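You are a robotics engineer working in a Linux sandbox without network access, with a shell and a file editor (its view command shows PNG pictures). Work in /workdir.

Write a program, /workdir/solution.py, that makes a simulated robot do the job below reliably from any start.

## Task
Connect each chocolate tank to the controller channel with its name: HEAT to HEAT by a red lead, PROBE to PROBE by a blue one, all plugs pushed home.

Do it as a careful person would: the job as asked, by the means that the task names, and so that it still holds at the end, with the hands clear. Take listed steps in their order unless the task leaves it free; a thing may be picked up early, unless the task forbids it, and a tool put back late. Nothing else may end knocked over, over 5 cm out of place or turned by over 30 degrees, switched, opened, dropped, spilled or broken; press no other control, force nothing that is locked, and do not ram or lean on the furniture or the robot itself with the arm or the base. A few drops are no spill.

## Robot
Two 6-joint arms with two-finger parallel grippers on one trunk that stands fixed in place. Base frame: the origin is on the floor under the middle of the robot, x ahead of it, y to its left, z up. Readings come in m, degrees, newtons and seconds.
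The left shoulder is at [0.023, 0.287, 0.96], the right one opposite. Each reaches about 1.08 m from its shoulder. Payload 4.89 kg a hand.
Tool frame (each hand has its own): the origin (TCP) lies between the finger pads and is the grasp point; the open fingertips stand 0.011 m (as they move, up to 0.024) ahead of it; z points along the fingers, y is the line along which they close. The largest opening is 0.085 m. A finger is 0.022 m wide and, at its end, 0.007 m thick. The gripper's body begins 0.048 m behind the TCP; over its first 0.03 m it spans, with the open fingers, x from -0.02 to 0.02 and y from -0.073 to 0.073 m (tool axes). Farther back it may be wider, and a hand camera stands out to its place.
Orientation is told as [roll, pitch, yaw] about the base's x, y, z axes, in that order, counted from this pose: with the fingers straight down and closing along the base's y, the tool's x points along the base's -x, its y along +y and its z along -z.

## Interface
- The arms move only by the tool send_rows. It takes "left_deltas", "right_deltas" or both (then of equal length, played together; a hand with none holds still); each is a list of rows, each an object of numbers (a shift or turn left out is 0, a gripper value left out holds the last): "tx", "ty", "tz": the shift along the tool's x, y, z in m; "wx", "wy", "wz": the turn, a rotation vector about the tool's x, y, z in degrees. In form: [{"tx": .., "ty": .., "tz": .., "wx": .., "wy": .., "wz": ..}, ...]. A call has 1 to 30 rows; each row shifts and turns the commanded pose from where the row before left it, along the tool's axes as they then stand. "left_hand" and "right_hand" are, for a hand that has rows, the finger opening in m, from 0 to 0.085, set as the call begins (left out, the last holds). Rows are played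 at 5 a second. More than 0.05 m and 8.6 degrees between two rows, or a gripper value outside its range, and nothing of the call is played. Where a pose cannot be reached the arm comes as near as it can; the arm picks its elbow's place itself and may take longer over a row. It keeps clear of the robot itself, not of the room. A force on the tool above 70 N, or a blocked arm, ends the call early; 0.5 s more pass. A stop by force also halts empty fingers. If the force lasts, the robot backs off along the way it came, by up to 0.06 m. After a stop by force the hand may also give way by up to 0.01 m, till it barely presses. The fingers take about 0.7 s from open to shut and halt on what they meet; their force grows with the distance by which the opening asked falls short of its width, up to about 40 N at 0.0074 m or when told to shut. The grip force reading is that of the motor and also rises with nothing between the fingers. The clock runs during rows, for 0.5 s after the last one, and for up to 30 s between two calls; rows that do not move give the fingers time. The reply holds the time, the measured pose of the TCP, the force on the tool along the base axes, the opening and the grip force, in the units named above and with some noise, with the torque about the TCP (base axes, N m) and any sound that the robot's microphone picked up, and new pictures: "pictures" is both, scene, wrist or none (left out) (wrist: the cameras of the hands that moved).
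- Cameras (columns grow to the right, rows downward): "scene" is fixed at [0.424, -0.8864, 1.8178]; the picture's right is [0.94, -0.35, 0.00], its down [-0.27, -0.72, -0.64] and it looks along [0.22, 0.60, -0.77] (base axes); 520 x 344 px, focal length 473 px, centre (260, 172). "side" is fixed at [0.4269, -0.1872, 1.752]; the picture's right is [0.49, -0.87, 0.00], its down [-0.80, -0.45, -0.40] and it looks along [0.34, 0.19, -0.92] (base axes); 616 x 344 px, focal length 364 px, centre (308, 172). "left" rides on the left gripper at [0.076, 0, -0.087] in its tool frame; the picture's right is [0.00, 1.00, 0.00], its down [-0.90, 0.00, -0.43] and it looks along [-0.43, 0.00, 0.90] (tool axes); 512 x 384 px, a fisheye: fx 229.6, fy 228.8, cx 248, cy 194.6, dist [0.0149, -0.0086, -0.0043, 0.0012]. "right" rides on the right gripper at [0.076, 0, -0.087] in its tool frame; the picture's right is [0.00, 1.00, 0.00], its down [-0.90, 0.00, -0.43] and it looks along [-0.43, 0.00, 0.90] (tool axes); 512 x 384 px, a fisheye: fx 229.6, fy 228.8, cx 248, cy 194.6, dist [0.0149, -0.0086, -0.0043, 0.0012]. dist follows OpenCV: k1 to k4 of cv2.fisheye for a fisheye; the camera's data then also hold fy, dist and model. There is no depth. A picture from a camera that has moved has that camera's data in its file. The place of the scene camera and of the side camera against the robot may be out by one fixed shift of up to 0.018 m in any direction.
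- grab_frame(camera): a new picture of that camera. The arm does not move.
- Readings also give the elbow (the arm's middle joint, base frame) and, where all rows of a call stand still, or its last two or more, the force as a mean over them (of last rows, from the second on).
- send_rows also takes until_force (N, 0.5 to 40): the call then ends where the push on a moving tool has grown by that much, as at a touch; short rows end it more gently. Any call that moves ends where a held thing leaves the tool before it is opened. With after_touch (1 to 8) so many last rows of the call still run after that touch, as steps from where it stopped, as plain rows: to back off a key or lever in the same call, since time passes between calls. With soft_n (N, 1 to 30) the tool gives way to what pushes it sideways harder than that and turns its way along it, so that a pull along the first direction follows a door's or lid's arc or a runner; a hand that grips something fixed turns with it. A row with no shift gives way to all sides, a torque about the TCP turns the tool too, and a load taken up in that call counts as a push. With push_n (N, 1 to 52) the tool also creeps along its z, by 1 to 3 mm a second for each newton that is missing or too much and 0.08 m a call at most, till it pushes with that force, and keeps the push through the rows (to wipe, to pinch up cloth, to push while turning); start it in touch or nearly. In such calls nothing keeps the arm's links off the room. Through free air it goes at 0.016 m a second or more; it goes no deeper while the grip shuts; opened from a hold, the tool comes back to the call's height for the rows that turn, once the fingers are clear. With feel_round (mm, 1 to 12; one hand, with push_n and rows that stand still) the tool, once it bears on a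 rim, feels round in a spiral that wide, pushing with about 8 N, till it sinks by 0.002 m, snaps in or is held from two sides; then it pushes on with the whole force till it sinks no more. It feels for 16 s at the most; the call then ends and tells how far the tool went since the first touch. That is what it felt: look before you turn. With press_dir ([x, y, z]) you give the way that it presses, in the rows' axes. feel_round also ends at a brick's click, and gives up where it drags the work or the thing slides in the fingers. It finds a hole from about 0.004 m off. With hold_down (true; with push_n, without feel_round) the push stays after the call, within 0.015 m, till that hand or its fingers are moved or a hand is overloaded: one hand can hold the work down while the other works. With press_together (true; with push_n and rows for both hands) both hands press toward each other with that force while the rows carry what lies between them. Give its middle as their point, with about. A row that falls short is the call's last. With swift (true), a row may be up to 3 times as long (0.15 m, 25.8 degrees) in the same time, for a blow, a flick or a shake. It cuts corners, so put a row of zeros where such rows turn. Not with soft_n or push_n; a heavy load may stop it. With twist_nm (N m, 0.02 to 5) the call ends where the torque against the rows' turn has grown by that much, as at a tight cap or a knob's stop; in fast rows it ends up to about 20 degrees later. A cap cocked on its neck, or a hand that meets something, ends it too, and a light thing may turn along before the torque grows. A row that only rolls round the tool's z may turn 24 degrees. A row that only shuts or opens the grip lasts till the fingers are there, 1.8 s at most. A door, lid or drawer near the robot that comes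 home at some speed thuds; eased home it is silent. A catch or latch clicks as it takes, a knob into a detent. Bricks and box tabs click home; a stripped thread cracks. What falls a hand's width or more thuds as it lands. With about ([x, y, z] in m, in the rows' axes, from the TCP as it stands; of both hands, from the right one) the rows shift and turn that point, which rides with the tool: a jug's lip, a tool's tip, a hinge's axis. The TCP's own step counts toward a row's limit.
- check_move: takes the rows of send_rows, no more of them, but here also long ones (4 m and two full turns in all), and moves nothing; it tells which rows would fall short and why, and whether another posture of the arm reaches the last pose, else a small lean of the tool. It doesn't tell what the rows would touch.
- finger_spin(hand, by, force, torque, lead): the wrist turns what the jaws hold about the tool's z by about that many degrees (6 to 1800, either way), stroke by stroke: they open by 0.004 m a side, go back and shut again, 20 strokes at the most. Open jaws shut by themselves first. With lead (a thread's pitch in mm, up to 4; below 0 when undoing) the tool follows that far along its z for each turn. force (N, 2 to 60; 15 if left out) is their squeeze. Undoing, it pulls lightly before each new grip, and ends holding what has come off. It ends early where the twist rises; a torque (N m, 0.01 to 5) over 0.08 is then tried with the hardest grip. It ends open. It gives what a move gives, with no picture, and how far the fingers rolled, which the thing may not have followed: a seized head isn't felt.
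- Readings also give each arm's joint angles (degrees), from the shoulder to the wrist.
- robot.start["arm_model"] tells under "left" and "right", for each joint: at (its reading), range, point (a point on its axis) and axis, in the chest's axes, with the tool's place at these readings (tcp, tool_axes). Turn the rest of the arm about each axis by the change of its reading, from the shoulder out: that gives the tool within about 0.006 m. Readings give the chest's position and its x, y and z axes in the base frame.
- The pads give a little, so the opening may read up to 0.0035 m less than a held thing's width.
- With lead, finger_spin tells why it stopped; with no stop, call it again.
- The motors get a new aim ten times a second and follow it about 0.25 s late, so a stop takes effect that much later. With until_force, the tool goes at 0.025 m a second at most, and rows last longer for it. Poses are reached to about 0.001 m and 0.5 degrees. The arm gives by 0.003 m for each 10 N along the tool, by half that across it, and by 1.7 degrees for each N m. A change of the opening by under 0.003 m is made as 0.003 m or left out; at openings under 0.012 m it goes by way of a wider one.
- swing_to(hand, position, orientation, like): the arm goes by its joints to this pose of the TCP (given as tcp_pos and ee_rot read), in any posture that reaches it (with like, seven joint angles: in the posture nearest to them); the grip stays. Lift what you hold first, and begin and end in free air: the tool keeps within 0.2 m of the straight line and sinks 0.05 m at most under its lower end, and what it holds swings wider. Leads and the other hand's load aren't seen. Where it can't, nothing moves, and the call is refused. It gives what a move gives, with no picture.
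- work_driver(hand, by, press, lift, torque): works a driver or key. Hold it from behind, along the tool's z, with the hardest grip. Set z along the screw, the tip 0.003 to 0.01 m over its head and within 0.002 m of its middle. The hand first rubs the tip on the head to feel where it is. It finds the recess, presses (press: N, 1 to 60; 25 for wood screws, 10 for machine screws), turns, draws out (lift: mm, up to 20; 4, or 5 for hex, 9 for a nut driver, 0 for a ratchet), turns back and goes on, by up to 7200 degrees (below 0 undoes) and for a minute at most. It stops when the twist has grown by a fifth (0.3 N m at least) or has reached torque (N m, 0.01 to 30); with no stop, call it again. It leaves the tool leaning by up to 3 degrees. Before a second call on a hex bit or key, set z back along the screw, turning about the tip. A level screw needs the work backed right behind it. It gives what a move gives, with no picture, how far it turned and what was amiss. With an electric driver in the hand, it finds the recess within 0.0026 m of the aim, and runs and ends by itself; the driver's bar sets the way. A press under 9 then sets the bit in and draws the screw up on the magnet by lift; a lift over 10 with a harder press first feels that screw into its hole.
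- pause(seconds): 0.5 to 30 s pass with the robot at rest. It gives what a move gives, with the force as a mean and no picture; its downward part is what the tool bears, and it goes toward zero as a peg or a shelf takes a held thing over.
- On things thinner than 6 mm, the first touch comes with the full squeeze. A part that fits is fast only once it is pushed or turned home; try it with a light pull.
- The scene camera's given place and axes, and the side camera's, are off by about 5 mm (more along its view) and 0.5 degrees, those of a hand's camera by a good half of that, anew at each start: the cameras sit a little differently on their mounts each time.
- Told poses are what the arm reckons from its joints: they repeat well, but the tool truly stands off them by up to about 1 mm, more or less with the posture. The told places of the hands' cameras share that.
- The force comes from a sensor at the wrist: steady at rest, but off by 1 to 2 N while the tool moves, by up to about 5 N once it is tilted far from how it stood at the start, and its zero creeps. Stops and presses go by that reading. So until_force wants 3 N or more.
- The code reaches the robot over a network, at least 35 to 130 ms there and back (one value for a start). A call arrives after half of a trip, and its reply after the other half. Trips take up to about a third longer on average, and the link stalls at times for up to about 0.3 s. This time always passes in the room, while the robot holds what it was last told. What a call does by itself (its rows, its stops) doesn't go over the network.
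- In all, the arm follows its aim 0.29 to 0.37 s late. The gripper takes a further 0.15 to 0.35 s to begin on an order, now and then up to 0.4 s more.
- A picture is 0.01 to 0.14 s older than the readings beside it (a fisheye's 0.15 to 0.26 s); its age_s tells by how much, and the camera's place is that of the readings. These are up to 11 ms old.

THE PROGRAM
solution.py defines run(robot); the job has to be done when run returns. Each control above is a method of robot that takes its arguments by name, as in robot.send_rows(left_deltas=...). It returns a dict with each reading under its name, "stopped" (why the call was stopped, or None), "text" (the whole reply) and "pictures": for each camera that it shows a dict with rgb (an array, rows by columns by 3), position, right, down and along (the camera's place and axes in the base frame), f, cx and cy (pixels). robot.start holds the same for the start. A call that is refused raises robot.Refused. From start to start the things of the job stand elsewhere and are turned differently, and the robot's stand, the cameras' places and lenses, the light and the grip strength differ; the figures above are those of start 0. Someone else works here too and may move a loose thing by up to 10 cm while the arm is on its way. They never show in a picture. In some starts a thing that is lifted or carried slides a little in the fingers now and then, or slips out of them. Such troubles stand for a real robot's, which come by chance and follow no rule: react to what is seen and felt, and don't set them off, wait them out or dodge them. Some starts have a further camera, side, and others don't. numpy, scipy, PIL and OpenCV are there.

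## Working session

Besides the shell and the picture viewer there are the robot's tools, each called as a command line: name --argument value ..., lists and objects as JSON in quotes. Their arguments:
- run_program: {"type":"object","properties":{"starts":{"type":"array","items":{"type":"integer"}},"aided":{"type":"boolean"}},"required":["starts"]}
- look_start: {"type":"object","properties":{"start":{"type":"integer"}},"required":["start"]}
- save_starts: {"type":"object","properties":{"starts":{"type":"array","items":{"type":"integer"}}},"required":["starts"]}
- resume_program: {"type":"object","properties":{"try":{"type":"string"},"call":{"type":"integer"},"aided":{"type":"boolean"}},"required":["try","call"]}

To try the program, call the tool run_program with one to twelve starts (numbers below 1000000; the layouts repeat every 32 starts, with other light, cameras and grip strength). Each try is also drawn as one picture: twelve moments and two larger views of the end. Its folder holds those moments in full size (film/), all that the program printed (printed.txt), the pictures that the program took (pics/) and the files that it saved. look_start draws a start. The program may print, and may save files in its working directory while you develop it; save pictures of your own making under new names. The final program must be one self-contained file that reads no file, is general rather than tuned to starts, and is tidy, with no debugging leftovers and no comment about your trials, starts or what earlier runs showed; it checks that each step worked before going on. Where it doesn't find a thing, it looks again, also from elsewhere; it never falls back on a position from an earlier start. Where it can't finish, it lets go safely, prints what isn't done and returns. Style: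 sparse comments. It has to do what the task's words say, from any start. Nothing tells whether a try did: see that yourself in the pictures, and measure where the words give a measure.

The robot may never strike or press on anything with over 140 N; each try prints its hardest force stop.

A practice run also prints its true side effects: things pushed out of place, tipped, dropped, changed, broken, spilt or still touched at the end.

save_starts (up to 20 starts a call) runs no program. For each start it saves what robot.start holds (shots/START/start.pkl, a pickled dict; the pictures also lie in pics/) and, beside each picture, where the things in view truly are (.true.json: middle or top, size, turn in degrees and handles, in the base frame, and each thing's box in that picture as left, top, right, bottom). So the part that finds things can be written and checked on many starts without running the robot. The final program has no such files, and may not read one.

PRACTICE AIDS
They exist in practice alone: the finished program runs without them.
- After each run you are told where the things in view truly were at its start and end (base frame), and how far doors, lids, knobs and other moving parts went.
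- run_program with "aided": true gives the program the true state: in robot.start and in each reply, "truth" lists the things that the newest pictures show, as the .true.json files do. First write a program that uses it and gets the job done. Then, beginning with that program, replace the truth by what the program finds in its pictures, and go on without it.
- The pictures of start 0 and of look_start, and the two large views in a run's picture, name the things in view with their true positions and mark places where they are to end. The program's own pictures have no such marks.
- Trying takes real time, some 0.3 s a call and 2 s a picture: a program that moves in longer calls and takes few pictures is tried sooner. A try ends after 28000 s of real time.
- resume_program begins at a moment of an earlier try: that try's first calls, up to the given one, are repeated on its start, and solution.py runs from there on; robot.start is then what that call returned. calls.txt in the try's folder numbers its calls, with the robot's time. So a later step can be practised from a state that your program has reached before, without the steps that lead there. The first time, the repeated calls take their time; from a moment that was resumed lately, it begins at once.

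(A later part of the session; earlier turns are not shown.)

```bash
cd /workdir && ls && cat build.sh && wc -l src/*.py && cat src/a_base.py src/b_hand.py
```

```text
build.sh
dev
mont.py
pics
runs
shots
solution.py
src
src_v1
src_v2
start0
tmp
#!/bin/bash
cd /workdir
if [ "$1" = final ]; then cat src/*.py | grep -v '# dev$' > solution.py; else cat src/*.py dev/hooks.py > solution.py; fi
python3 -c "import solution" && wc -l solution.py
  136 src/a_base.py
   87 src/b_hand.py
   74 src/c_sock.py
  206 src/d_plug.py
  156 src/e_survey.py
  433 src/z_job.py
 1092 total
"""Connect each chocolate tank to its controller channel: HEAT by a red lead, PROBE by a blue one."""
import itertools
from dataclasses import dataclass, replace

import cv2
import numpy as np
from scipy import ndimage, optimize, sparse
from scipy.sparse.csgraph import dijkstra
from scipy.spatial.transform import Rotation

UP = np.array([0.0, 0.0, 1.0])
CELL = 0.002
COLOURS = ("red", "blue")
OTHER = {"red": "blue", "blue": "red"}
PAIRINGS = (((0, 1), (2, 3)), ((0, 2), (1, 3)), ((0, 3), (1, 2)))

# The robot; points on the gripper are in the tool's frame.
CAMERA_PLACE = np.array([0.076, 0.0, -0.087])
CAMERA_ALONG = np.array([-0.43, 0.0, 0.90])
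GRIPPER = np.array([(a * x, b * y, z) for a in (1, -1) for b in (1, -1) for x, y, z in (
    (0.011, 0.021, 0.024), (0.019, 0.04, -0.03), (0.02, 0.068, -0.06), (0.02, 0.068, -0.085), (0.04, 0.04, -0.1))]
    + [(0.1, y, z) for y in (0.025, -0.025) for z in (-0.07, -0.11)])
FINGERTIP = 0.0235
FINGER_WIDTH = 0.022
WIDE = 0.085
SHOULDER = np.array([0.06, 0.42])
WRIST_BACK = 0.242

# The equipment.
BENCH_GUESS = 0.74
BOX_HEIGHT = 0.128
PANEL_HALF_WIDTH = 0.092
SOCKET_RISE = 0.0355
DISC_RADIUS = 0.0115
PLUG_HALF = {"red": 0.0075, "blue": 0.0065}
PIN_LENGTH = {"red": 0.0095, "blue": 0.014}
BODY_LENGTH = 0.031
PLUG_LENGTH = 0.041
CABLE_WIDTH = 0.004

# The handling.
LEAN = np.radians(15)
TOUCH_HEIGHT = 0.0251
GRIP_BACK = 0.0165
FULL_HOLD = 0.018
FINGER_GAP = 0.005
CABLE_OPENING = 0.026
HOVER = 0.06
CARRY = 0.03
STAND_OFF = 0.006
SEATED_GAP = 0.002
SEAT_FORCE = 22
SAG = np.radians(2)
SEARCH_MM = ((0, 0), (0, -1.8), (0, 1.8), (1.7, 0), (-1.7, 0), (0, -3.6), (0, 3.6))
OVERVIEW_SHIFTS = np.array([[0, 0, 0], [0, -0.12, 0], [-0.03, 0.12, 0.02], [0.07, 0, 0.04]])

# How far a plug may be off its guessed pose: mm ahead, left and up, degrees of yaw and rise.
LYING = np.array([10, 10, 0.2, 20, 0.5])
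GRIPPED = np.array([8, 3, 0.05, 2, 5])
SEATED = np.array([6, 2, 0.05, 1, 0.2])


def heading(yaw, rise=0.0):
    return np.array([np.cos(yaw) * np.cos(rise), np.sin(yaw) * np.cos(rise), np.sin(rise)])


def frame(yaw, rise=0.0):
    """Columns: ahead, left, up."""
    ahead, left = heading(yaw, rise), heading(yaw + np.pi / 2)
    return np.column_stack([ahead, left, np.cross(ahead, left)])


def tool_axes(yaw, lean=LEAN):
    """Fingers down, their tips swung ahead by lean, closing across the heading yaw."""
    return frame(yaw, lean) @ np.diag([-1.0, 1.0, -1.0])


def at_height(point, height):
    return np.array([point[0], point[1], height])


def tint(rgb, colour):
    """The share of that colour's plastic or print in a pixel; at most about 0 on wood or white."""
    red, green, blue = np.moveaxis(rgb / (rgb.sum(-1, keepdims=True) + 18), -1, 0)
    if colour == "red":
        return (red - green + 0.53 * (blue - green)) / 0.37
    return (blue - green) / 0.245


def greyness(rgb):
    """About 1 on the white labels, 0 on coloured or black things."""
    high, low = rgb.max(-1), rgb.min(-1)
    return np.clip((0.30 - (high - low) / (high + 1)) / 0.12, 0, 1) * np.clip((low - 45) / 20, 0, 1)


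class View:
    """A picture of a hand's fisheye camera, placed with that hand's mount correction."""

    def __init__(self, picture, hand):
        self.hand = hand
        self.rgb = np.asarray(picture["rgb"], np.float32)
        self.told_place = np.array(picture["position"], float)
        self.told_axes = np.array([picture["right"], picture["down"], picture["along"]], float)
        self.focal = np.array([picture["f"], picture.get("fy", picture["f"])], float)
        self.centre = np.array([picture["cx"], picture["cy"]], float)
        self.dist = np.array(picture.get("dist", np.zeros(4)), float)

    def pose(self, mount=None):
        mount = self.hand.mount if mount is None else mount
        return self.told_place + mount[:3] @ self.told_axes, cv2.Rodrigues(mount[3:])[0] @ self.told_axes

    @property
    def place(self):
        return self.pose()[0]

    def stretch(self, angle):
        square = angle * angle
        k1, k2, k3, k4 = self.dist
        return 1 + square * (k1 + square * (k2 + square * (k3 + square * k4)))

    def project(self, points, mount=None):
        place, axes = self.pose(mount)
        local = (np.asarray(points) - place) @ axes.T
        across = np.hypot(local[..., 0], local[..., 1]) + 1e-12
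        angle = np.arctan2(across, local[..., 2])
        return self.centre + self.focal * local[..., :2] * (angle * self.stretch(angle) / across)[..., None]

    def lowered(self, points, height):
        """Where the lines of sight through the points are at that height."""
        place = self.place
        return place + (points - place) * ((height - place[2]) / (points[..., 2] - place[2]))[..., None]

    def sample(self, points):
        pixels = self.project(points).astype(np.float32)
        grid = pixels.reshape(-1, pixels.shape[-2], 2)
        return cv2.remap(self.rgb, grid, None, cv2.INTER_LINEAR).reshape(*pixels.shape[:-1], 3) * self.hand.balance


class Hand:
    """One arm. aim is its commanded pose, place the measured one, bench the bench's height by its own camera."""

    def __init__(self, robot, side):
        self.robot, self.side = robot, side
        self.sign = 1 if side == "left" else -1
        self.mount = np.zeros(6)
        self.balance = np.ones(3, np.float32)
        self.bench = BENCH_GUESS
        self.read(robot.start)
        self.resync()

    def read(self, reply):
        self.place = np.array(reply[self.side + "_tcp_pos"], float)
        turn = Rotation.from_euler("xyz", reply[self.side + "_ee_rot"], degrees=True)
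        self.axes = turn.as_matrix() @ tool_axes(0, 0)
        self.opening = reply[self.side + "_gripper_width"]
        self.text = reply["text"]
        self.force = np.array(reply.get(self.side + "_mean force", reply[self.side + "_force"]), float)  # dev

    def resync(self):
        self.aim, self.aim_axes = self.place.copy(), self.axes.copy()

    def rows(self, waypoints, step):
        rows, place, axes = [], self.aim, self.aim_axes
        for next_place, next_axes in waypoints:
            shift, turn = next_place - place, Rotation.from_matrix(axes.T @ next_axes).as_rotvec()
            count = int(max(1, np.ceil(np.linalg.norm(shift) / step), np.ceil(np.linalg.norm(turn) / 0.13)))
            for i in range(count):
                now = axes @ Rotation.from_rotvec(turn * i / count).as_matrix()
                values = np.concatenate([shift @ now, np.degrees(turn)]) / count
                rows.append(dict(zip(("tx", "ty", "tz", "wx", "wy", "wz"), values.tolist())))
            place, axes = next_place, next_axes
        return rows

    def follow(self, waypoints, step=0.045, rest=0, opening=None, **options):
        """Goes through the poses; False if it was stopped on the way."""
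        rows = self.rows(waypoints, step) + [{}] * rest
        if opening is not None:
            options[self.side + "_hand"] = float(opening)
        for first in range(0, len(rows), 30):
            reply = self.robot.send_rows(**{self.side + "_deltas": rows[first:first + 30]}, **options)
            self.read(reply)
            if reply["stopped"]:
                if "as was asked" not in reply["stopped"]:  # dev
                    note("STOPPED", reply["stopped"], self.place)  # dev
                self.resync()
                return False
        self.aim, self.aim_axes = waypoints[-1]
        if np.linalg.norm(self.place - self.aim) > 0.008:  # dev
            note("SHORT", self.side, self.aim, self.place, reply["text"][:200])  # dev
        return True

    def move(self, place, axes=None, **options):
        return self.follow([(np.array(place, float), self.aim_axes if axes is None else axes)], **options)

    def settle(self, place, axes, **options):
        """A move through free air that is corrected by the measured pose; False if it doesn't get there."""
        for _ in range(3):
            if not self.move(place, axes, rest=3, **options):
                return False
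            error = np.linalg.norm(self.place - place)
            if error < 0.0012 and Rotation.from_matrix(self.axes.T @ axes).magnitude() < 0.015:
                break
            note("resettle", (self.place - place) * 1000, np.degrees(Rotation.from_matrix(self.axes.T @ axes).magnitude()))  # dev
            self.resync()
        return error < 0.003

    def jaws(self, opening):
        self.move(self.aim, rest=3, opening=opening)

    def rise(self):
        """Takes the gripper up above the boxes."""
        clear = self.bench + BOX_HEIGHT + 0.035
        if self.aim[2] < clear:
            self.move(at_height(self.aim - 0.025 * heading(0), clear), step=0.025)

    def park(self):
        self.rise()
        self.move([0.62, self.sign * 0.42 - 0.03, 1.03], tool_axes(0, 0), opening=WIDE)

    def look(self):
        reply = self.robot.grab_frame(camera=self.side)
        keep(self, reply)  # dev
        return View(reply["pictures"][self.side], self)
```

```bash
cd /workdir && cat src/z_job.py
```

```text
@dataclass
class Grip:
    """point is the held plug's middle in the tool's frame; level is the rise that it seems to have when level."""
    colour: str
    point: np.ndarray
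    level: float


def grasp_pose(point, yaw, bench):
    """The tool's pose with the fingertips on the bench, on both sides of point."""
    axes = tool_axes(yaw)
    return at_height(point - FINGERTIP * axes[:, 2], bench + TOUCH_HEIGHT), axes


def loose_fit(colour):
    """The opening that leaves a plug free between the fingers."""
    return 2 * (PLUG_HALF[colour] + FINGER_GAP)


def holds_plug(hand, colour):
    return abs(hand.opening - 2 * PLUG_HALF[colour]) < 0.0015


def cable_to_come(socket, far_end):
    """Where the first part of a lead will lie once it is in that socket; far_end is its other plug."""
    near_end = socket.plug(BENCH_GUESS)
    knots = np.array([near_end.tail, near_end.back(0.2), far_end.back(0.18), far_end.tail])
    share = np.linspace(0, 0.6, 40)[:, None]
    weights = np.array([1, 3, 3, 1]) * share ** np.arange(4) * (1 - share) ** np.arange(3, -1, -1)
    return np.concatenate([np.linspace(near_end.nose, knots[0], 6), weights @ knots])


def nearness(points, plugs, near, far):
    """For each plug 1 if one of the points is within near of it, falling to 0 at far; summed."""
    gaps = (np.linalg.norm((points - plug.middle)[:, :2], axis=1).min(initial=far) for plug in plugs)
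    return sum(min((far - gap) / (far - near), 1) for gap in gaps)


class Job:
    def __init__(self, hands, sockets):
        self.hands, self.sockets = hands, sockets
        self.sides = list(zip(hands, (sockets[:4], sockets[4:])))
        self.lane = min(s.place[0] for s in sockets) - 0.08

    def in_lane(self, place, spare=0.0):
        """The place, drawn back to where the gripper is free of the boxes however it is turned."""
        return np.minimum(place, [self.lane - spare, np.inf, np.inf])

    def in_box(self, points, margin):
        for socket in self.sockets[::2]:
            ahead, left, up = ((points - socket.panel) @ frame(socket.yaw)).T
            low = up < BOX_HEIGHT - SOCKET_RISE + margin
            if np.any(low & (ahead > -margin) & (np.abs(left) < PANEL_HALF_WIDTH + margin)):
                return True
        return False

    def hidden(self, view, point):
        """Whether a box or a seated plug stands between the camera and that point of the bench."""
        sight = np.linspace(point, view.place, 150)
        seated = (s.plug(view.hand.bench).middle for s in self.sockets if s.filled)
        return self.in_box(sight, 0.004) or any(np.linalg.norm(sight - p, axis=1).min() < 0.012 for p in seated)

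    def fits(self, point, yaw):
        place, axes = grasp_pose(point, yaw, self.hands[0].bench)
        return not self.in_box(place + GRIPPER @ axes.T, 0.004)

    def free_yaw(self, point, yaw):
        """The heading nearest to yaw at which the gripper keeps off the boxes, or None."""
        turns = np.radians([0, 10, -10, 20, -20, 30, -30]) * -np.copysign(1, yaw)
        return next((yaw + turn for turn in turns if self.fits(point, yaw + turn)), None)

    def work_with(self, *plugs):
        """The hand that reaches the plugs more easily; the other makes room."""
        poses = [grasp_pose(plug.middle, plug.yaw, BENCH_GUESS) for plug in plugs]
        wrists = np.array([place - WRIST_BACK * axes[:, 2] for place, axes in poses])[:, :2]
        worker, idle = sorted(self.hands, key=lambda h: np.linalg.norm(wrists - SHOULDER * [1, h.sign], axis=1).max())
        idle.park()
        return worker

    def overviews(self, shift):
        views = []
        for hand, own in sorted(self.sides, key=lambda side: side[0].sign * side[0].place[1]):
            station = np.mean([s.place for s in own], 0) + [-0.15, 0.07 * hand.sign, 0.22]
            hand.move(station + shift, tool_axes(0, 0), opening=WIDE, rest=3)
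            views.append(hand.look())
        return views

    def find_plugs(self, views):
        """The loose plugs, the plainest first."""
        fits = (fit_plug(view, guess, LYING) for view in views for guess in spot_plugs(view, self.hidden))
        kept = []
        for plug in sorted(filter(None, fits), key=lambda p: -p.likeness):
            if all(p.colour != plug.colour or np.linalg.norm(p.middle - plug.middle) > 0.012 for p in kept):
                kept.append(plug)
        return kept

    def assign(self, colour, plugs, views):
        """(plug, its socket, the lead's other plug) for the loose plugs of a colour; None if their number is off."""
        empty = [s for s in self.sockets if s.colour == colour and not s.filled]
        plugs = [p for p in plugs if p.colour == colour]
        if len(plugs) < len(empty) or any(p.likeness > 0.72 for p in plugs[len(empty):]):
            return None
        loose = sorted(plugs[:len(empty)], key=lambda p: -p.nose[1])
        waiting = {s.mate.plug(self.hands[0].bench): s for s in empty if s.mate.filled}
        ends = loose + list(waiting)
        pairs = pair_ends(views, ends) if len(ends) == 4 else [(0, 1)] if ends else []
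        untouched = [s for s in empty if not s.mate.filled and s.place[1] > s.mate.place[1]]
        orders = []
        for first, second in ((ends[a], ends[b]) for a, b in pairs):
            if first in loose and second in waiting:
                orders.append((first, waiting[second], second))
            elif second in loose and untouched:
                socket = untouched.pop(0)
                orders += [(first, socket, second), (second, socket.mate, first)]
        return orders

    def trouble(self, order, orders):
        """Low for a plug that lies free, and whose lead won't lift, sweep or cover the plugs that are still loose."""
        plug, socket, far_end = order
        others = [other for other, _, _ in orders if other not in (plug, far_end)]
        lifting = nearness(crossings(plug), others, 0.06, 0.14)
        sweeping = 0 if socket.mate.filled else nearness(far_end.middle[None], others, 0.05, 0.08)
        covering = nearness(cable_to_come(socket, far_end), others, 0.02, 0.05)
        crowded = min(crowding(strays(plug.view, plug, plug.middle, plug.yaw, CABLE_WIDTH)) / 0.2, 1)
        cramped = not self.fits(plug.middle, plug.yaw)
        outer = abs(socket.place[1] - np.mean([s.place[1] for s in self.sockets]))
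        note("   cost", self.sockets.index(socket), lifting, sweeping, covering, crowded, cramped)  # dev
        return (2.5 * lifting + 0.8 * sweeping + covering + 0.6 * crowded + 0.3 * cramped + 0.5 * socket.failures
                + 0.1 * (outer - socket.mate.filled))

    def gently(self, hand, waypoints, force, step=0.005, rest=0):
        """A move that ends when a cable comes taut; the plugs that are in then have to be pressed once more."""
        if hand.follow(waypoints, step=step, rest=rest, until_force=force):
            return True
        note("TUG", hand.place * 1000)  # dev
        for socket in self.sockets:
            socket.home = False
        return False

    def hover(self, hand, point, yaw, opening):
        """Takes a picture of that point of the bench from close by."""
        place, axes = grasp_pose(point, yaw, hand.bench)
        hand.follow([(place + (BOX_HEIGHT + 0.02) * UP, axes), (place + HOVER * UP, axes)], step=0.035, rest=3,
                    opening=opening)
        return hand.look()

    def entry(self, plug, point, yaw):
        """Where, from point, shut fingers come down past the cables that hang over it; None if none do."""
        hanging = strays(plug.view, plug, point, yaw, 2 * PLUG_HALF[plug.colour])
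        if crowding(hanging) < 0.03:
            return None
        ahead, left = np.mgrid[-36:37:2, -36:37:2].reshape(2, -1)
        blocked = cv2.blur(hanging.astype(np.float32), (21, 27))[ahead + 50, left + 50]
        cost = blocked + 0.002 * (np.hypot(ahead, left) - 0.5 * np.minimum(ahead, 0))
        offsets = (frame(yaw) @ [ahead[i], left[i], 0] / 1000 for i in np.argsort(cost))
        return next((offset for offset in offsets if self.fits(point + offset, yaw)), None)

    def pinch(self, hand, point, yaw, opening, entry=None):
        """Brings the fingers down on both sides of point and shuts them; False if they don't get down."""
        place, axes = grasp_pose(point, yaw, max(hand.bench, point[2] - 0.012))
        if entry is None:
            hand.move(place + 0.045 * UP, axes, opening=opening)
        else:
            note("ENTRY", entry @ frame(yaw) * 1000)  # dev
            over = place + (2 * PLUG_HALF["red"] + 0.002) * UP
            hand.move(place + entry + HOVER * UP, axes, opening=0.0, rest=3)
            if not self.gently(hand, [(over + entry, axes), (over, axes)], 4, step=0.004):
                note("ENTRY BLOCKED", (hand.place - over) * 1000)  # dev
                return False
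            hand.jaws(opening)
        if hand.move(place + 0.004 * UP, step=0.005, until_force=4):
            hand.move(place - 0.005 * UP, step=0.001, until_force=3.5)
        note("touch", (hand.place - place) * 1000)  # dev
        if hand.place[2] > place[2] + 0.005:
            note("BLOCKED")  # dev
            return False
        hand.move(at_height(place, hand.place[2] + 0.0015), axes)
        hand.jaws(0.0)
        return True

    def let_go(self, hand):
        """Sets down what the hand holds, right below it."""
        hand.move(at_height(hand.aim, hand.bench + TOUCH_HEIGHT + 0.002), step=0.004, until_force=4)
        hand.jaws(CABLE_OPENING)

    def best_hold(self, view, colour, stretches):
        """Of these stretches of a cable, from its plug outwards, an early one that lies free; or None."""
        def cost(numbered):
            number, stretch = numbered
            point, along = stretch.mean(0), course(stretch)
            itself = Plug(colour, point + 0.03 * heading(along), along)
            return crowding(strays(view, itself, point, along, CABLE_WIDTH)) + 0.01 * number

        usable = [s for s in stretches if s is not None and self.free_yaw(s.mean(0), course(s)) is not None]
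        note("holds", [round(float(cost(n)), 2) for n in enumerate(usable)])  # dev
        return min(enumerate(usable), key=cost)[1] if usable else None

    def draw_to(self, plug, far_end, point, yaw):
        """Where to take that point of the cable, so that the plug comes to an empty place and the lead stays slack."""
        behind = np.linalg.norm(point - plug.middle) * heading(yaw)

        def cost(spot):
            near = strays(plug.view, Plug(plug.colour, spot + GRIP_BACK * heading(yaw), yaw), spot, yaw, CABLE_WIDTH)
            stretched = np.linalg.norm(spot - behind - far_end.tail) - np.linalg.norm(point - far_end.tail)
            way = np.linalg.norm(spot - plug.middle)
            return crowding(near) + near.mean() + abs(way - 0.055) + 10 * max(stretched, 0)

        return min((np.array([self.lane - back, plug.nose[1] + aside, plug.nose[2]])
                    for back in (0.0, 0.025, 0.05) for aside in np.arange(-0.1, 0.101, 0.02)), key=cost) - behind

    def pull_clear(self, hand, plug, far_end):
        """Draws a plug that can't be gripped where it lies to a freer place, by its cable."""
        cable = trace_cable(plug)
        stretches = [cable[k:k + 15] for k in range(2, len(cable) - 15, 4)]
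        hold = self.best_hold(plug.view, plug.colour, stretches)
        if hold is not None:
            view = self.hover(hand, hold.mean(0), self.free_yaw(hold.mean(0), course(hold)), CABLE_OPENING)
            hold = self.best_hold(view, plug.colour, [place_cable(stretch, plug, view) for stretch in stretches])
        if hold is None:
            note("NO HOLD")  # dev
            return
        point = hold.mean(0)
        yaw = self.free_yaw(point, course(hold))
        note("PULL", point * 1000, np.degrees(yaw))  # dev
        if not self.pinch(hand, point, yaw, CABLE_OPENING):
            return
        place, axes = grasp_pose(self.draw_to(plug, far_end, point, yaw / 2), yaw / 2, hand.bench)
        drawn = hand.aim + 0.008 * UP - 0.025 * heading(yaw)
        self.gently(hand, [(drawn, hand.aim_axes), (at_height(place, drawn[2]), axes)], 5)
        note("pulled", hand.opening, place, hand.place)  # dev
        self.let_go(hand)

    def held(self, hand, grip):
        """Looks at the gripped plug; None if it has slid too far or another cable lies on it."""
        yaw = np.arctan2(-hand.axes[1, 0], -hand.axes[0, 0])
        middle = hand.place + hand.axes @ grip.point
        plug = fit_plug(hand.look(), Plug(grip.colour, middle + GRIP_BACK * heading(yaw), yaw), GRIPPED)
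        note("held", plug and ((plug.middle - middle) @ frame(yaw) * 1000, np.degrees([plug.yaw - yaw, plug.rise - grip.level]), round(float(plug.likeness), 2), round(float(plug.covered), 2)))  # dev
        if plug is None or plug.covered > 0.15:
            return None
        steady = np.linalg.norm(plug.middle - middle) < 0.003 and abs(plug.rise - grip.level) < np.radians(7)
        return plug if steady else None

    def take(self, hand, plug):
        """Grips the plug and lifts it; gives the grip, or None with nothing held."""
        colour, half = plug.colour, PLUG_HALF[plug.colour]
        view = self.hover(hand, plug.middle, self.free_yaw(plug.middle, plug.yaw), loose_fit(colour))
        plug = fit_plug(view, replace(plug, nose=at_height(plug.nose, hand.bench + half)), LYING)
        yaw = self.free_yaw(plug.middle, plug.yaw) if plug else None
        if yaw is None:
            note("NO PLUG or no room", plug and plug.nose)  # dev
            return None
        point, askew = plug.middle, abs(yaw - plug.yaw)
        note("hover", plug.nose, np.degrees([plug.yaw, askew]), plug.likeness, plug.covered)  # dev
        opening = (2 * half + FINGER_WIDTH * np.sin(askew)) / np.cos(askew) + 2 * FINGER_GAP
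        if not self.pinch(hand, point, yaw, opening, self.entry(plug, point, yaw)):
            return None
        plug = None
        if holds_plug(hand, colour):
            plug = fit_plug(hand.look(), Plug(colour, point + GRIP_BACK * heading(yaw), yaw), GRIPPED)
        if plug is None or abs((plug.middle - point) @ heading(yaw)) > 0.004:
            note("BAD GRIP", hand.opening, plug and plug.nose)  # dev
            hand.jaws(opening)
            return None
        grip = Grip(colour, (plug.middle - hand.place) @ hand.axes, plug.rise)
        note("grip", hand.opening, grip.point * 1000, np.degrees([plug.yaw - yaw, plug.rise]), plug.likeness, plug.covered)  # dev
        lifted = self.gently(hand, [(hand.aim + (SOCKET_RISE - half + CARRY) * UP, hand.aim_axes)], 5, rest=3)
        if lifted and self.held(hand, grip):
            return grip
        note("BAD LIFT", lifted)  # dev
        self.let_go(hand)
        return None

    def line_up(self, hand, grip, socket):
        """Carries the plug to its socket and looks at both; gives the plug as it sits when it is home, and the
        tool's pose for that, or None."""
        ahead, left, _ = frame(socket.yaw).T
        axes, seated = tool_axes(socket.yaw), socket.plug(hand.bench)
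        inward = left * np.sign((socket.neighbour.place - socket.place) @ left)
        gates = [seated.middle - 0.026 * ahead + aside * inward + up * UP - axes @ grip.point
                 for aside, up in ((0.046, CARRY), (0.035, CARRY + 0.03))]
        way = [(self.in_lane(hand.aim), hand.aim_axes), (self.in_lane(gates[0]), axes)]
        for gate in gates:
            arrived = self.gently(hand, way + [(gate, axes)], 6, rest=3)
            plug, way = self.held(hand, grip) if arrived else None, []
            if plug is None:
                note("BAD CARRY", arrived)  # dev
                return None
            centre = fit_disc(plug.view, socket.colour, seated.nose, socket.yaw)
            if centre is not None:
                note("socket", (plug.view.lowered(centre, seated.nose[2]) - seated.nose) * 1000)  # dev
                seated.nose = plug.view.lowered(centre, seated.nose[2])
                axes = tool_axes(socket.yaw, LEAN - (plug.rise - grip.level))
                return seated, seated.middle - axes @ ((plug.middle - hand.place) @ hand.axes), axes
            note("NO DISC")  # dev
        return None

    def push(self, hand, seated, gap):
        """Pushes the gripped plug, which is gap short of home, ahead; gives the gap that is left."""
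        ahead, start = heading(seated.yaw), hand.aim
        hand.move(start + (gap + 0.012) * ahead, step=0.0015, until_force=SEAT_FORCE)
        note("push", (hand.place - start - gap * ahead) @ frame(seated.yaw) * 1000, hand.force, "snap" in hand.text)  # dev
        return 0.0 if "snap" in hand.text else gap - (hand.place - start) @ ahead

    def press_home(self, hand, seated, gap):
        """Grips a plug that sags halfway in its socket, levels it and pushes; whether it is then home."""
        def pose(sag):
            axes = tool_axes(seated.yaw, LEAN + sag)
            return seated.nose - (gap + GRIP_BACK) * heading(seated.yaw, sag) - FULL_HOLD * axes[:, 2], axes

        for _ in range(4):
            if not hand.move(*pose(SAG if gap > SEATED_GAP else 0), step=0.005, until_force=4):
                return False
            hand.jaws(0.0)
            gripped = holds_plug(hand, seated.colour)
            note("PRESS", gap, hand.opening)  # dev
            if gripped:
                hand.move(*pose(0))
                gap = self.push(hand, seated, gap)
            hand.jaws(loose_fit(seated.colour))
            if not gripped or gap < SEATED_GAP:
                return gripped
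        return False

    def insert(self, hand, grip, socket):
        """Puts the held plug in its socket, or else back on the bench."""
        lined_up = self.line_up(hand, grip, socket)
        if lined_up is not None:
            seated, home, axes = lined_up
            ahead, left, _ = frame(socket.yaw).T
            pin = PIN_LENGTH[socket.colour]
            before = home - (pin + STAND_OFF) * ahead
            hand.move(before + CARRY * UP, axes, step=0.015)
            for aside, up in SEARCH_MM:
                if not hand.settle(before + (aside * left + up * UP) / 1000, axes, step=0.008):
                    break
                gap = self.push(hand, seated, pin + STAND_OFF)
                if gap < 0.65 * pin:
                    hand.jaws(loose_fit(socket.colour))
                    socket.filled, socket.home = True, gap <= 0 or self.press_home(hand, seated, gap)
                    return
            hand.move(before, axes, step=0.005)
        self.gently(hand, [(self.in_lane(hand.aim, 0.02), hand.aim_axes)], 6)
        self.let_go(hand)

    def check_panel(self, hand, first):
        """Looks at two sockets from close by, presses the plugs that may not be home and notes what isn't there."""
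        place, axes = first.facing()
        hand.move(place + HOVER * UP, axes)
        unsure = [first, first.neighbour]
        for aside, allowed in ((0.0, 0.6 * SEATED_GAP), (0.015, SEATED_GAP), (-0.015, SEATED_GAP)):
            hand.move(place + aside * frame(first.yaw)[:, 1], axes, step=0.02, opening=WIDE, rest=3)
            view = hand.look()
            gaps = {socket: socket.gap(view) for socket in unsure}
            unsure = [socket for socket, gap in gaps.items() if gap is None or gap > allowed or not socket.home]
            for socket in unsure:
                socket.filled, socket.home = gaps[socket] is not None, False
                if socket.filled:
                    seated = socket.plug(hand.bench)
                    over = seated.back(gaps[socket] + GRIP_BACK) - FULL_HOLD * axes[:, 2] + HOVER * UP
                    hand.move(over, axes, step=0.015, opening=loose_fit(socket.colour), rest=3)
                    socket.home = self.press_home(hand, seated, gaps[socket])
                    hand.move(over, axes, step=0.015)
            if not unsure:
                break
        hand.rise()

    def inspect(self):
        for (hand, own), idle in zip(self.sides, self.hands[::-1]):
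            idle.park()
            for first in own[::2]:
                self.check_panel(hand, first)
            hand.park()

    def connect_one(self, orders):
        """Works on the most promising plug; whether it is now in its socket."""
        plug, socket, far_end = min(orders, key=lambda order: self.trouble(order, orders))
        note("ORDER", self.sockets.index(socket), plug.colour, plug.nose, np.degrees(plug.yaw), socket.failures)  # dev
        hand = self.work_with(plug, socket.plug(BENCH_GUESS))
        stuck = socket.tried is not None and np.linalg.norm(socket.tried - plug.middle) < 0.012
        if stuck or self.free_yaw(plug.middle, plug.yaw) is None:
            self.pull_clear(hand, plug, far_end)
            socket.tried = None
        else:
            grip = self.take(hand, plug)
            socket.tried = plug.middle if grip is None else None
            if grip is not None:
                self.insert(hand, grip, socket)
        socket.failures += not socket.filled
        hand.move(hand.aim + 0.03 * UP, step=0.015)
        hand.rise()
        return socket.filled

    def connect(self):
        shifts = itertools.cycle(OVERVIEW_SHIFTS)
        shift, fruitless = next(shifts), 0
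        for _ in range(50):
            if all(s.filled for s in self.sockets):
                self.inspect()
                if all(s.home for s in self.sockets):
                    return
            views = self.overviews(shift)
            plugs = self.find_plugs(views)
            orders = [self.assign(colour, plugs, views) for colour in COLOURS]
            note("plugs", [(p.colour[0], *(p.nose[:2] * 1000).round().astype(int).tolist(), round(np.degrees(p.yaw)), round(float(p.likeness), 2)) for p in plugs], [o and len(o) for o in orders])  # dev
            known = [order for found in orders if found for order in found]
            if known and (None not in orders or fruitless > 1) and self.connect_one(known):
                fruitless = 0
                continue
            shift, fruitless = next(shifts), fruitless + 1
            if None in orders and fruitless % 4 == 2:
                self.inspect()
            if fruitless > 14:
                break
        self.inspect()


def run(robot):
    hands = [Hand(robot, "left"), Hand(robot, "right")]
    for hand in hands:
        hand.park()
    sockets = next(filter(None, (survey(hands, scale) for scale in (1.0, 0.9, 1.12))), None)
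    if sockets is None:
        print("Not done: the sockets and their names could not be made out, so no lead is connected.")
        return
    Job(hands, sockets).connect()
    print("filled", [int(s.filled) for s in sockets], "failures", [s.failures for s in sockets])  # dev
    for number, socket in enumerate(sockets, 1):
        if not socket.home:
            state = "has its plug only partway in" if socket.filled else "is empty"
            print(f"Not done: socket {number} from the left ({socket.colour}) {state}.")
```

```bash
cd /workdir && cat src/c_sock.py src/d_plug.py
```

```text
def spot_discs(view, height, span=((0.6, 1.05), (-0.75, 0.75))):
    """Rough places of socket discs at that height: (colour, place, score)."""
    xs, ys = (np.arange(low, high, 0.003) for low, high in span)
    grid = np.stack([*np.meshgrid(xs, ys, indexing="ij"), np.full((len(xs), len(ys)), height)], -1)

    def ring(radius, angles):
        return np.array([view.sample(grid + radius * np.array([0, np.cos(a), np.sin(a)]))
                         for a in np.radians(angles)])

    inner, outer = ring(0.0072, range(0, 360, 45)), ring(0.0175, range(-190, 11, 25))
    white = np.sort(greyness(outer), 0)[:5].mean(0)
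    found = []
    for colour in COLOURS:
        inside = np.sort(tint(inner, colour), 0)[:5].mean(0) - tint(outer, colour).mean(0)
        score = cv2.GaussianBlur(inside * white, (0, 0), 0.8)
        peaks = (score == ndimage.maximum_filter(score, 13)) & (score > 0.25)
        found += [(colour, grid[i, j], score[i, j]) for i, j in zip(*np.nonzero(peaks))]
    return found


def patch(view, origin, across, down, width, height, step):
    """Samples a plane: rows run along down and columns along across, both as (from, to) in metres."""
    columns, rows = np.arange(*width, step), np.arange(*height, step)
    points = origin + rows[:, None, None] * down + columns[None, :, None] * across
    return view.sample(points), points


def set_white(view, discs):
    ring = np.array([0.019 * np.array([0, np.cos(a), np.sin(a)]) for a in np.radians(range(-180, 1, 20))])
    view.hand.balance = np.ones(3, np.float32)
    white = np.median(view.sample(np.array([place + ring for _, place, _ in discs])).reshape(-1, 3), 0)
    view.hand.balance = (white.mean() / white).astype(np.float32)


def fit_disc(view, colour, guess, yaw, search=0.012):
    """Centre of the disc near guess, on the panel's plane through guess; None if not plainly seen."""
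    reach = search + 0.018
    rgb, points = patch(view, guess, frame(yaw)[:, 1], UP, (-reach, reach), (-reach, reach), 0.001)
    distance = np.hypot(*np.mgrid[-17:18, -17:18])
    inner, outer = (distance > 4) & (distance < 10), (distance > 13) & (distance < 17)
    kernel = (inner / inner.sum() - outer / outer.sum()).astype(np.float32)
    response = cv2.filter2D(np.clip(tint(rgb, colour), 0, 1), -1, kernel)[17:-17, 17:-17]
    guess = points[17:-17, 17:-17][np.unravel_index(np.argmax(response), response.shape)]

    angles = np.linspace(0, 2 * np.pi, 60, endpoint=False)
    spokes = np.column_stack([np.cos(angles), np.sin(angles)])
    radii = np.arange(0.006, 0.0175, 0.00025)
    plane, middle = frame(yaw)[:, 1:].T, np.zeros(2)
    for _ in range(4):
        rgb = view.sample(guess + (middle + spokes[:, None] * radii[:, None]) @ plane)
        level, white = tint(rgb, colour), greyness(rgb)
        rim = []
        for spoke, profile, grey in zip(spokes, level, white):
            peak = int(np.argmax(profile[:18]))
            clear = np.nonzero((profile < 0.3 * profile[peak]) & (np.arange(len(radii)) > peak))[0]
            if profile[peak] < 0.4 or not len(clear) or grey[clear[0]:clear[0] + 8].max() < 0.6:
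                continue
            half = (profile[peak] + profile[clear[0]:clear[0] + 10].min()) / 2
            i = peak + int(np.argmax(profile[peak:] < half))
            rim.append(middle + spoke * np.interp(half, profile[[i, i - 1]], radii[[i, i - 1]]))
        if len(rim) < 30:
            return None
        rim = np.array(rim) * 1000
        fit = optimize.least_squares(
            lambda c: np.append(np.hypot(*(rim - c[:2]).T) - c[2], 0.3 * (c[2] - DISC_RADIUS * 1000)),
            [*(middle * 1000), DISC_RADIUS * 1000], loss="cauchy", f_scale=0.25)
        shift, middle = np.linalg.norm(fit.x[:2] / 1000 - middle), fit.x[:2] / 1000
        if shift < 0.0002:
            break
    if np.sum(np.abs(fit.fun) < 0.6) < 36 or abs(fit.x[2] / 1000 / DISC_RADIUS - 1) > 0.2:
        return None
    return guess + middle @ plane


@dataclass(eq=False)
class Plug:
    """The nose is the middle of the body's front face; the pin points along the heading."""
    colour: str
    nose: np.ndarray
    yaw: float
    rise: float = 0.0
    likeness: float = 0.0
    covered: float = 0.0
    view: View = None

    def back(self, distance):
        return self.nose - distance * heading(self.yaw, self.rise)

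    @property
    def middle(self):
        """Where it is gripped."""
        return self.back(GRIP_BACK)

    @property
    def tail(self):
        """Where the cable begins."""
        return self.back(PLUG_LENGTH + 0.003)

    def nudged(self, change):
        yaw, rise = np.radians(change[3:]) + [self.yaw, self.rise]
        middle = self.middle + frame(self.yaw) @ change[:3] / 1000
        return Plug(self.colour, middle + GRIP_BACK * heading(yaw, rise), yaw, rise)

    def parts(self):
        """Corners of the body, of the black strain relief and of the cable's first stretch."""
        angles = (np.arange(8) + 0.5) * np.pi / 4
        corner = PLUG_HALF[self.colour] / np.cos(np.pi / 8)
        rings = (((0, corner), (BODY_LENGTH - 0.003, corner), (BODY_LENGTH, 0.78 * corner)),
                 ((BODY_LENGTH, 0.0044), (PLUG_LENGTH, 0.003)),
                 ((PLUG_LENGTH, 0.0021), (PLUG_LENGTH + 0.02, 0.0021)))
        parts = ([(-back, r * np.cos(a), r * np.sin(a)) for back, r in part for a in angles] for part in rings)
        return [self.nose + np.array(part) @ frame(self.yaw, self.rise).T for part in parts]


def outside(view, corners, pixels):
    """How many pixels each lies outside the outline of a convex solid."""
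    points = view.project(corners)
    hull = points[cv2.convexHull(points.astype(np.float32), returnPoints=False)[:, 0]]
    sides = np.roll(hull, -1, 0) - hull
    normals = sides[:, ::-1] * [1, -1] / np.linalg.norm(sides, axis=1)[:, None]
    return (pixels @ normals.T - np.sum(hull * normals, 1)).max(-1)


def draw_plug(view, plug, pixels, blur):
    body, relief, cable = (0.5 - 0.5 * np.tanh(outside(view, part, pixels) / blur) for part in plug.parts())
    if (plug.nose - view.place) @ heading(plug.yaw) > BODY_LENGTH:
        return np.maximum(body * (1 - relief), cable)
    return np.maximum(body, cable * (1 - relief))


def fit_plug(view, guess, sway, tail_only=False):
    """Moves guess onto the plug in the picture; None if no such plug is there. Cables of the other colour may
    lie over it: covered is the share of its body that they hide."""
    size = view.rgb.shape[1::-1]
    change = np.zeros(5)
    for blur, margin in ((2.0, 9), (1.0, 4)):
        body, relief, _ = guess.nudged(change).parts()
        solid = np.concatenate([body[8:] if tail_only else body, relief])
        points = view.project(solid)
        low, high = (np.clip(end, 0, size).astype(int) for end in (points.min(0) - margin, points.max(0) + margin))
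        pixels = np.mgrid[low[0]:high[0], low[1]:high[1]].reshape(2, -1).T
        pixels = pixels[outside(view, solid, pixels) < margin]
        if len(pixels) < 50:
            return None
        rgb = view.rgb[pixels[:, 1], pixels[:, 0]] * view.hand.balance
        seen, other = (np.clip(tint(rgb, colour) / 0.95, 0, 1) for colour in (guess.colour, OTHER[guess.colour]))

        def misfit(trial, pixels=pixels, blur=blur, seen=seen, other=other):
            drawn = draw_plug(view, guess.nudged(trial), pixels, blur)
            return np.append((drawn * (1 - other) - seen) / 0.3, trial / sway)

        change = optimize.least_squares(misfit, change, x_scale=np.minimum(sway, 1), max_nfev=25, ftol=1e-4).x
    plug = replace(guess.nudged(change), view=view)
    whole = draw_plug(view, plug, pixels, blur)
    drawn = whole * (1 - other)
    plug.likeness = np.minimum(drawn, seen).sum() / max(np.maximum(drawn, seen).sum(), 1)
    plug.covered = np.mean((other > 0.5) * (whole > 0.8)) / max(np.mean(whole > 0.8), 0.01)
    return plug if plug.likeness > 0.55 and plug.covered < 0.65 else None


def bench_grid(height, low=(0.44, -0.75), high=(1.05, 0.75)):
    xs, ys = (np.arange(start, stop, CELL) for start, stop in zip(low, high))
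    return np.stack([*np.meshgrid(xs, ys, indexing="ij"), np.full((len(xs), len(ys)), height)], -1)


def spot_plugs(view, hidden):
    """Rough loose plugs; hidden(view, point) tells where a box is seen instead of the bench."""
    grid = bench_grid(view.hand.bench + 0.007)
    rgb = view.sample(grid)
    bright = rgb.max(-1)
    black = np.clip((0.62 - bright / (cv2.medianBlur(bright.clip(0, 255).astype(np.uint8), 21) + 1.0)) / 0.25, 0, 1)
    offsets = np.mgrid[-15:16, -15:16].transpose(1, 2, 0) * CELL
    yaws = np.radians(np.arange(-180, 180, 10))
    found = []
    for colour in COLOURS:
        level, other = (np.clip(tint(rgb, c), 0, 1).astype(np.float32) for c in (colour, OTHER[colour]))
        inside = np.minimum(level + 0.6 * other, 1)
        scores = []
        for yaw in yaws:
            ahead, left = np.moveaxis(offsets @ frame(yaw)[:2, :2], -1, 0)
            along, aside = np.abs(ahead) < 0.014, np.abs(left)
            body, flank = along & (aside < 0.0055), along & (aside > 0.010) & (aside < 0.016)
            relief = (np.abs(ahead + 0.021) < 0.004) & (aside < 0.003)
            scores.append(sum(weight * cv2.filter2D(layer, -1, mask / mask.sum())
                              for weight, layer, mask in ((1, inside, body), (-0.6, level, flank), (0.4, black, relief))))
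        best = np.max(scores, 0) * (cv2.blur(level, (9, 9)) > 0.2)
        for i, j in zip(*np.nonzero((best == ndimage.maximum_filter(best, 15)) & (best > 0.7))):
            yaw = yaws[np.argmax([score[i, j] for score in scores])]
            if np.linalg.norm((grid[i, j] - view.place)[:2]) < 0.42 and not hidden(view, grid[i, j]):
                nose = grid[i, j] + heading(yaw) * BODY_LENGTH / 2
                nose[2] = view.hand.bench + PLUG_HALF[colour]
                found.append(Plug(colour, nose, yaw))
    return found


def cable_graph(views, colour, grid, barred=False):
    """Links between neighbouring cells, cheap along cables of that colour."""
    rgb = np.array([view.sample(grid) for view in views])
    own, other = (np.clip(tint(rgb, c).max(0) / 0.6, 0, 1) for c in (colour, OTHER[colour]))
    cost = (1 + 60 * (1 - np.maximum(own, 0.4 * other)) ** 2 + 200 * barred).ravel()
    index = np.arange(cost.size).reshape(own.shape)
    links = [(index[1:], index[:-1], 1), (index[:, 1:], index[:, :-1], 1),
             (index[1:, 1:], index[:-1, :-1], 2 ** 0.5), (index[1:, :-1], index[:-1, 1:], 2 ** 0.5)]
    first, second, length = (np.concatenate([np.broadcast_to(link[k], link[0].shape).ravel() for link in links])
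                             for k in range(3))
    return sparse.csr_matrix((length * (cost[first] + cost[second]) / 2, (first, second)), (cost.size,) * 2)


def nearest_view(views, point):
    return min(views, key=lambda view: np.linalg.norm(view.place - point))


def pair_ends(views, plugs):
    """Which of four plugs of one colour are joined, by the cheapest ways from one to the other."""
    height = views[0].hand.bench + CABLE_WIDTH
    grid = bench_grid(height)
    tails = (nearest_view(views, plug.tail).lowered(plug.tail, height) for plug in plugs)
    cells = [np.argmin(np.linalg.norm(grid - tail, axis=-1)) for tail in tails]
    ways = dijkstra(cable_graph(views, plugs[0].colour, grid), directed=False, indices=cells)[:, cells]
    note('ways', plugs[0].colour, ways[np.triu_indices(4, 1)].round())  # dev
    return min(PAIRINGS, key=lambda pairs: sum(ways[pair] for pair in pairs))


def trace_cable(plug, reach=0.12):
    """Points along the plug's cable, from its tail to that far away from it."""
    tail = plug.view.lowered(plug.tail, plug.view.hand.bench + CABLE_WIDTH)
    grid = bench_grid(tail[2], tail[:2] - reach - CELL, tail[:2] + reach + CELL)
    distance = np.linalg.norm(grid - tail, axis=-1)
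    body = ((grid - tail) @ heading(plug.yaw) > 0.006) & (distance < PLUG_LENGTH)
    ways, before = dijkstra(cable_graph([plug.view], plug.colour, grid, body), directed=False,
                            indices=np.argmin(distance), return_predecessors=True)
    cells = [np.argmin(np.where(distance.ravel() > reach, ways, np.inf))]
    while before[cells[-1]] >= 0:
        cells.append(before[cells[-1]])
    return ndimage.gaussian_filter1d(grid.reshape(-1, 3)[cells[::-1]], 2, axis=0, mode="nearest")


def place_cable(stretch, plug, view):
    """A traced stretch of the plug's cable at its true height, by a second picture; None if that doesn't show it."""
    heights = view.hand.bench + np.arange(CABLE_WIDTH / 2, 0.056, 0.002)
    left = heading(course(stretch) + np.pi / 2)
    guesses = np.array([plug.view.lowered(stretch, np.linspace(first, last, len(stretch))) + aside * left
                        for aside in (0.0, 0.003, -0.003) for first in heights for last in heights
                        if abs(first - last) < 0.02])
    scores = np.clip(tint(view.sample(guesses), plug.colour) / 0.8, 0, 1).mean(1)
    note("place_cable", scores.max(), guesses[np.argmax(scores)][[0, -1], 2] - view.hand.bench)  # dev
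    return guesses[np.argmax(scores)] if scores.max() > 0.6 else None


def course(stretch):
    """The heading of a stretch of cable towards its plug."""
    chord = stretch[0] - stretch[-1]
    return np.arctan2(chord[1], chord[0])


def crossings(plug):
    """The points at which the other colour lies over the plug's neck or the first part of its cable."""
    points = np.concatenate([np.linspace(plug.middle, plug.tail, 14), trace_cable(plug)])
    rgb = plug.view.sample(points)
    return points[tint(rgb, OTHER[plug.colour]) > np.maximum(tint(rgb, plug.colour), 0) + 0.3]


def strays(view, plug, point, yaw, lowest):
    """A map in millimetres (ahead, left; point in its middle) of where cables may be in the way of fingers
    that come down to the height lowest."""
    ahead, left = np.mgrid[-50:51, -50:51] / 1000
    heights = np.arange(lowest, SOCKET_RISE + 0.009, 0.003)
    points = np.array([at_height(point, view.hand.bench + height)
                       + np.stack([ahead - height * np.tan(LEAN), left, 0 * left], -1) @ frame(yaw).T
                       for height in heights])
    rgb, pixels = view.sample(points), view.project(points)
    itself = np.min([outside(view, part, pixels) for part in plug.parts()], 0) < 2
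    return ((tint(rgb, OTHER[plug.colour]) > 0.45) | (tint(rgb, plug.colour) > 0.45) & ~itself).any(0)


def crowding(stray_map):
    """The share of the open fingers' way that is taken up."""
    return stray_map[38:63, 29:72].mean()
```

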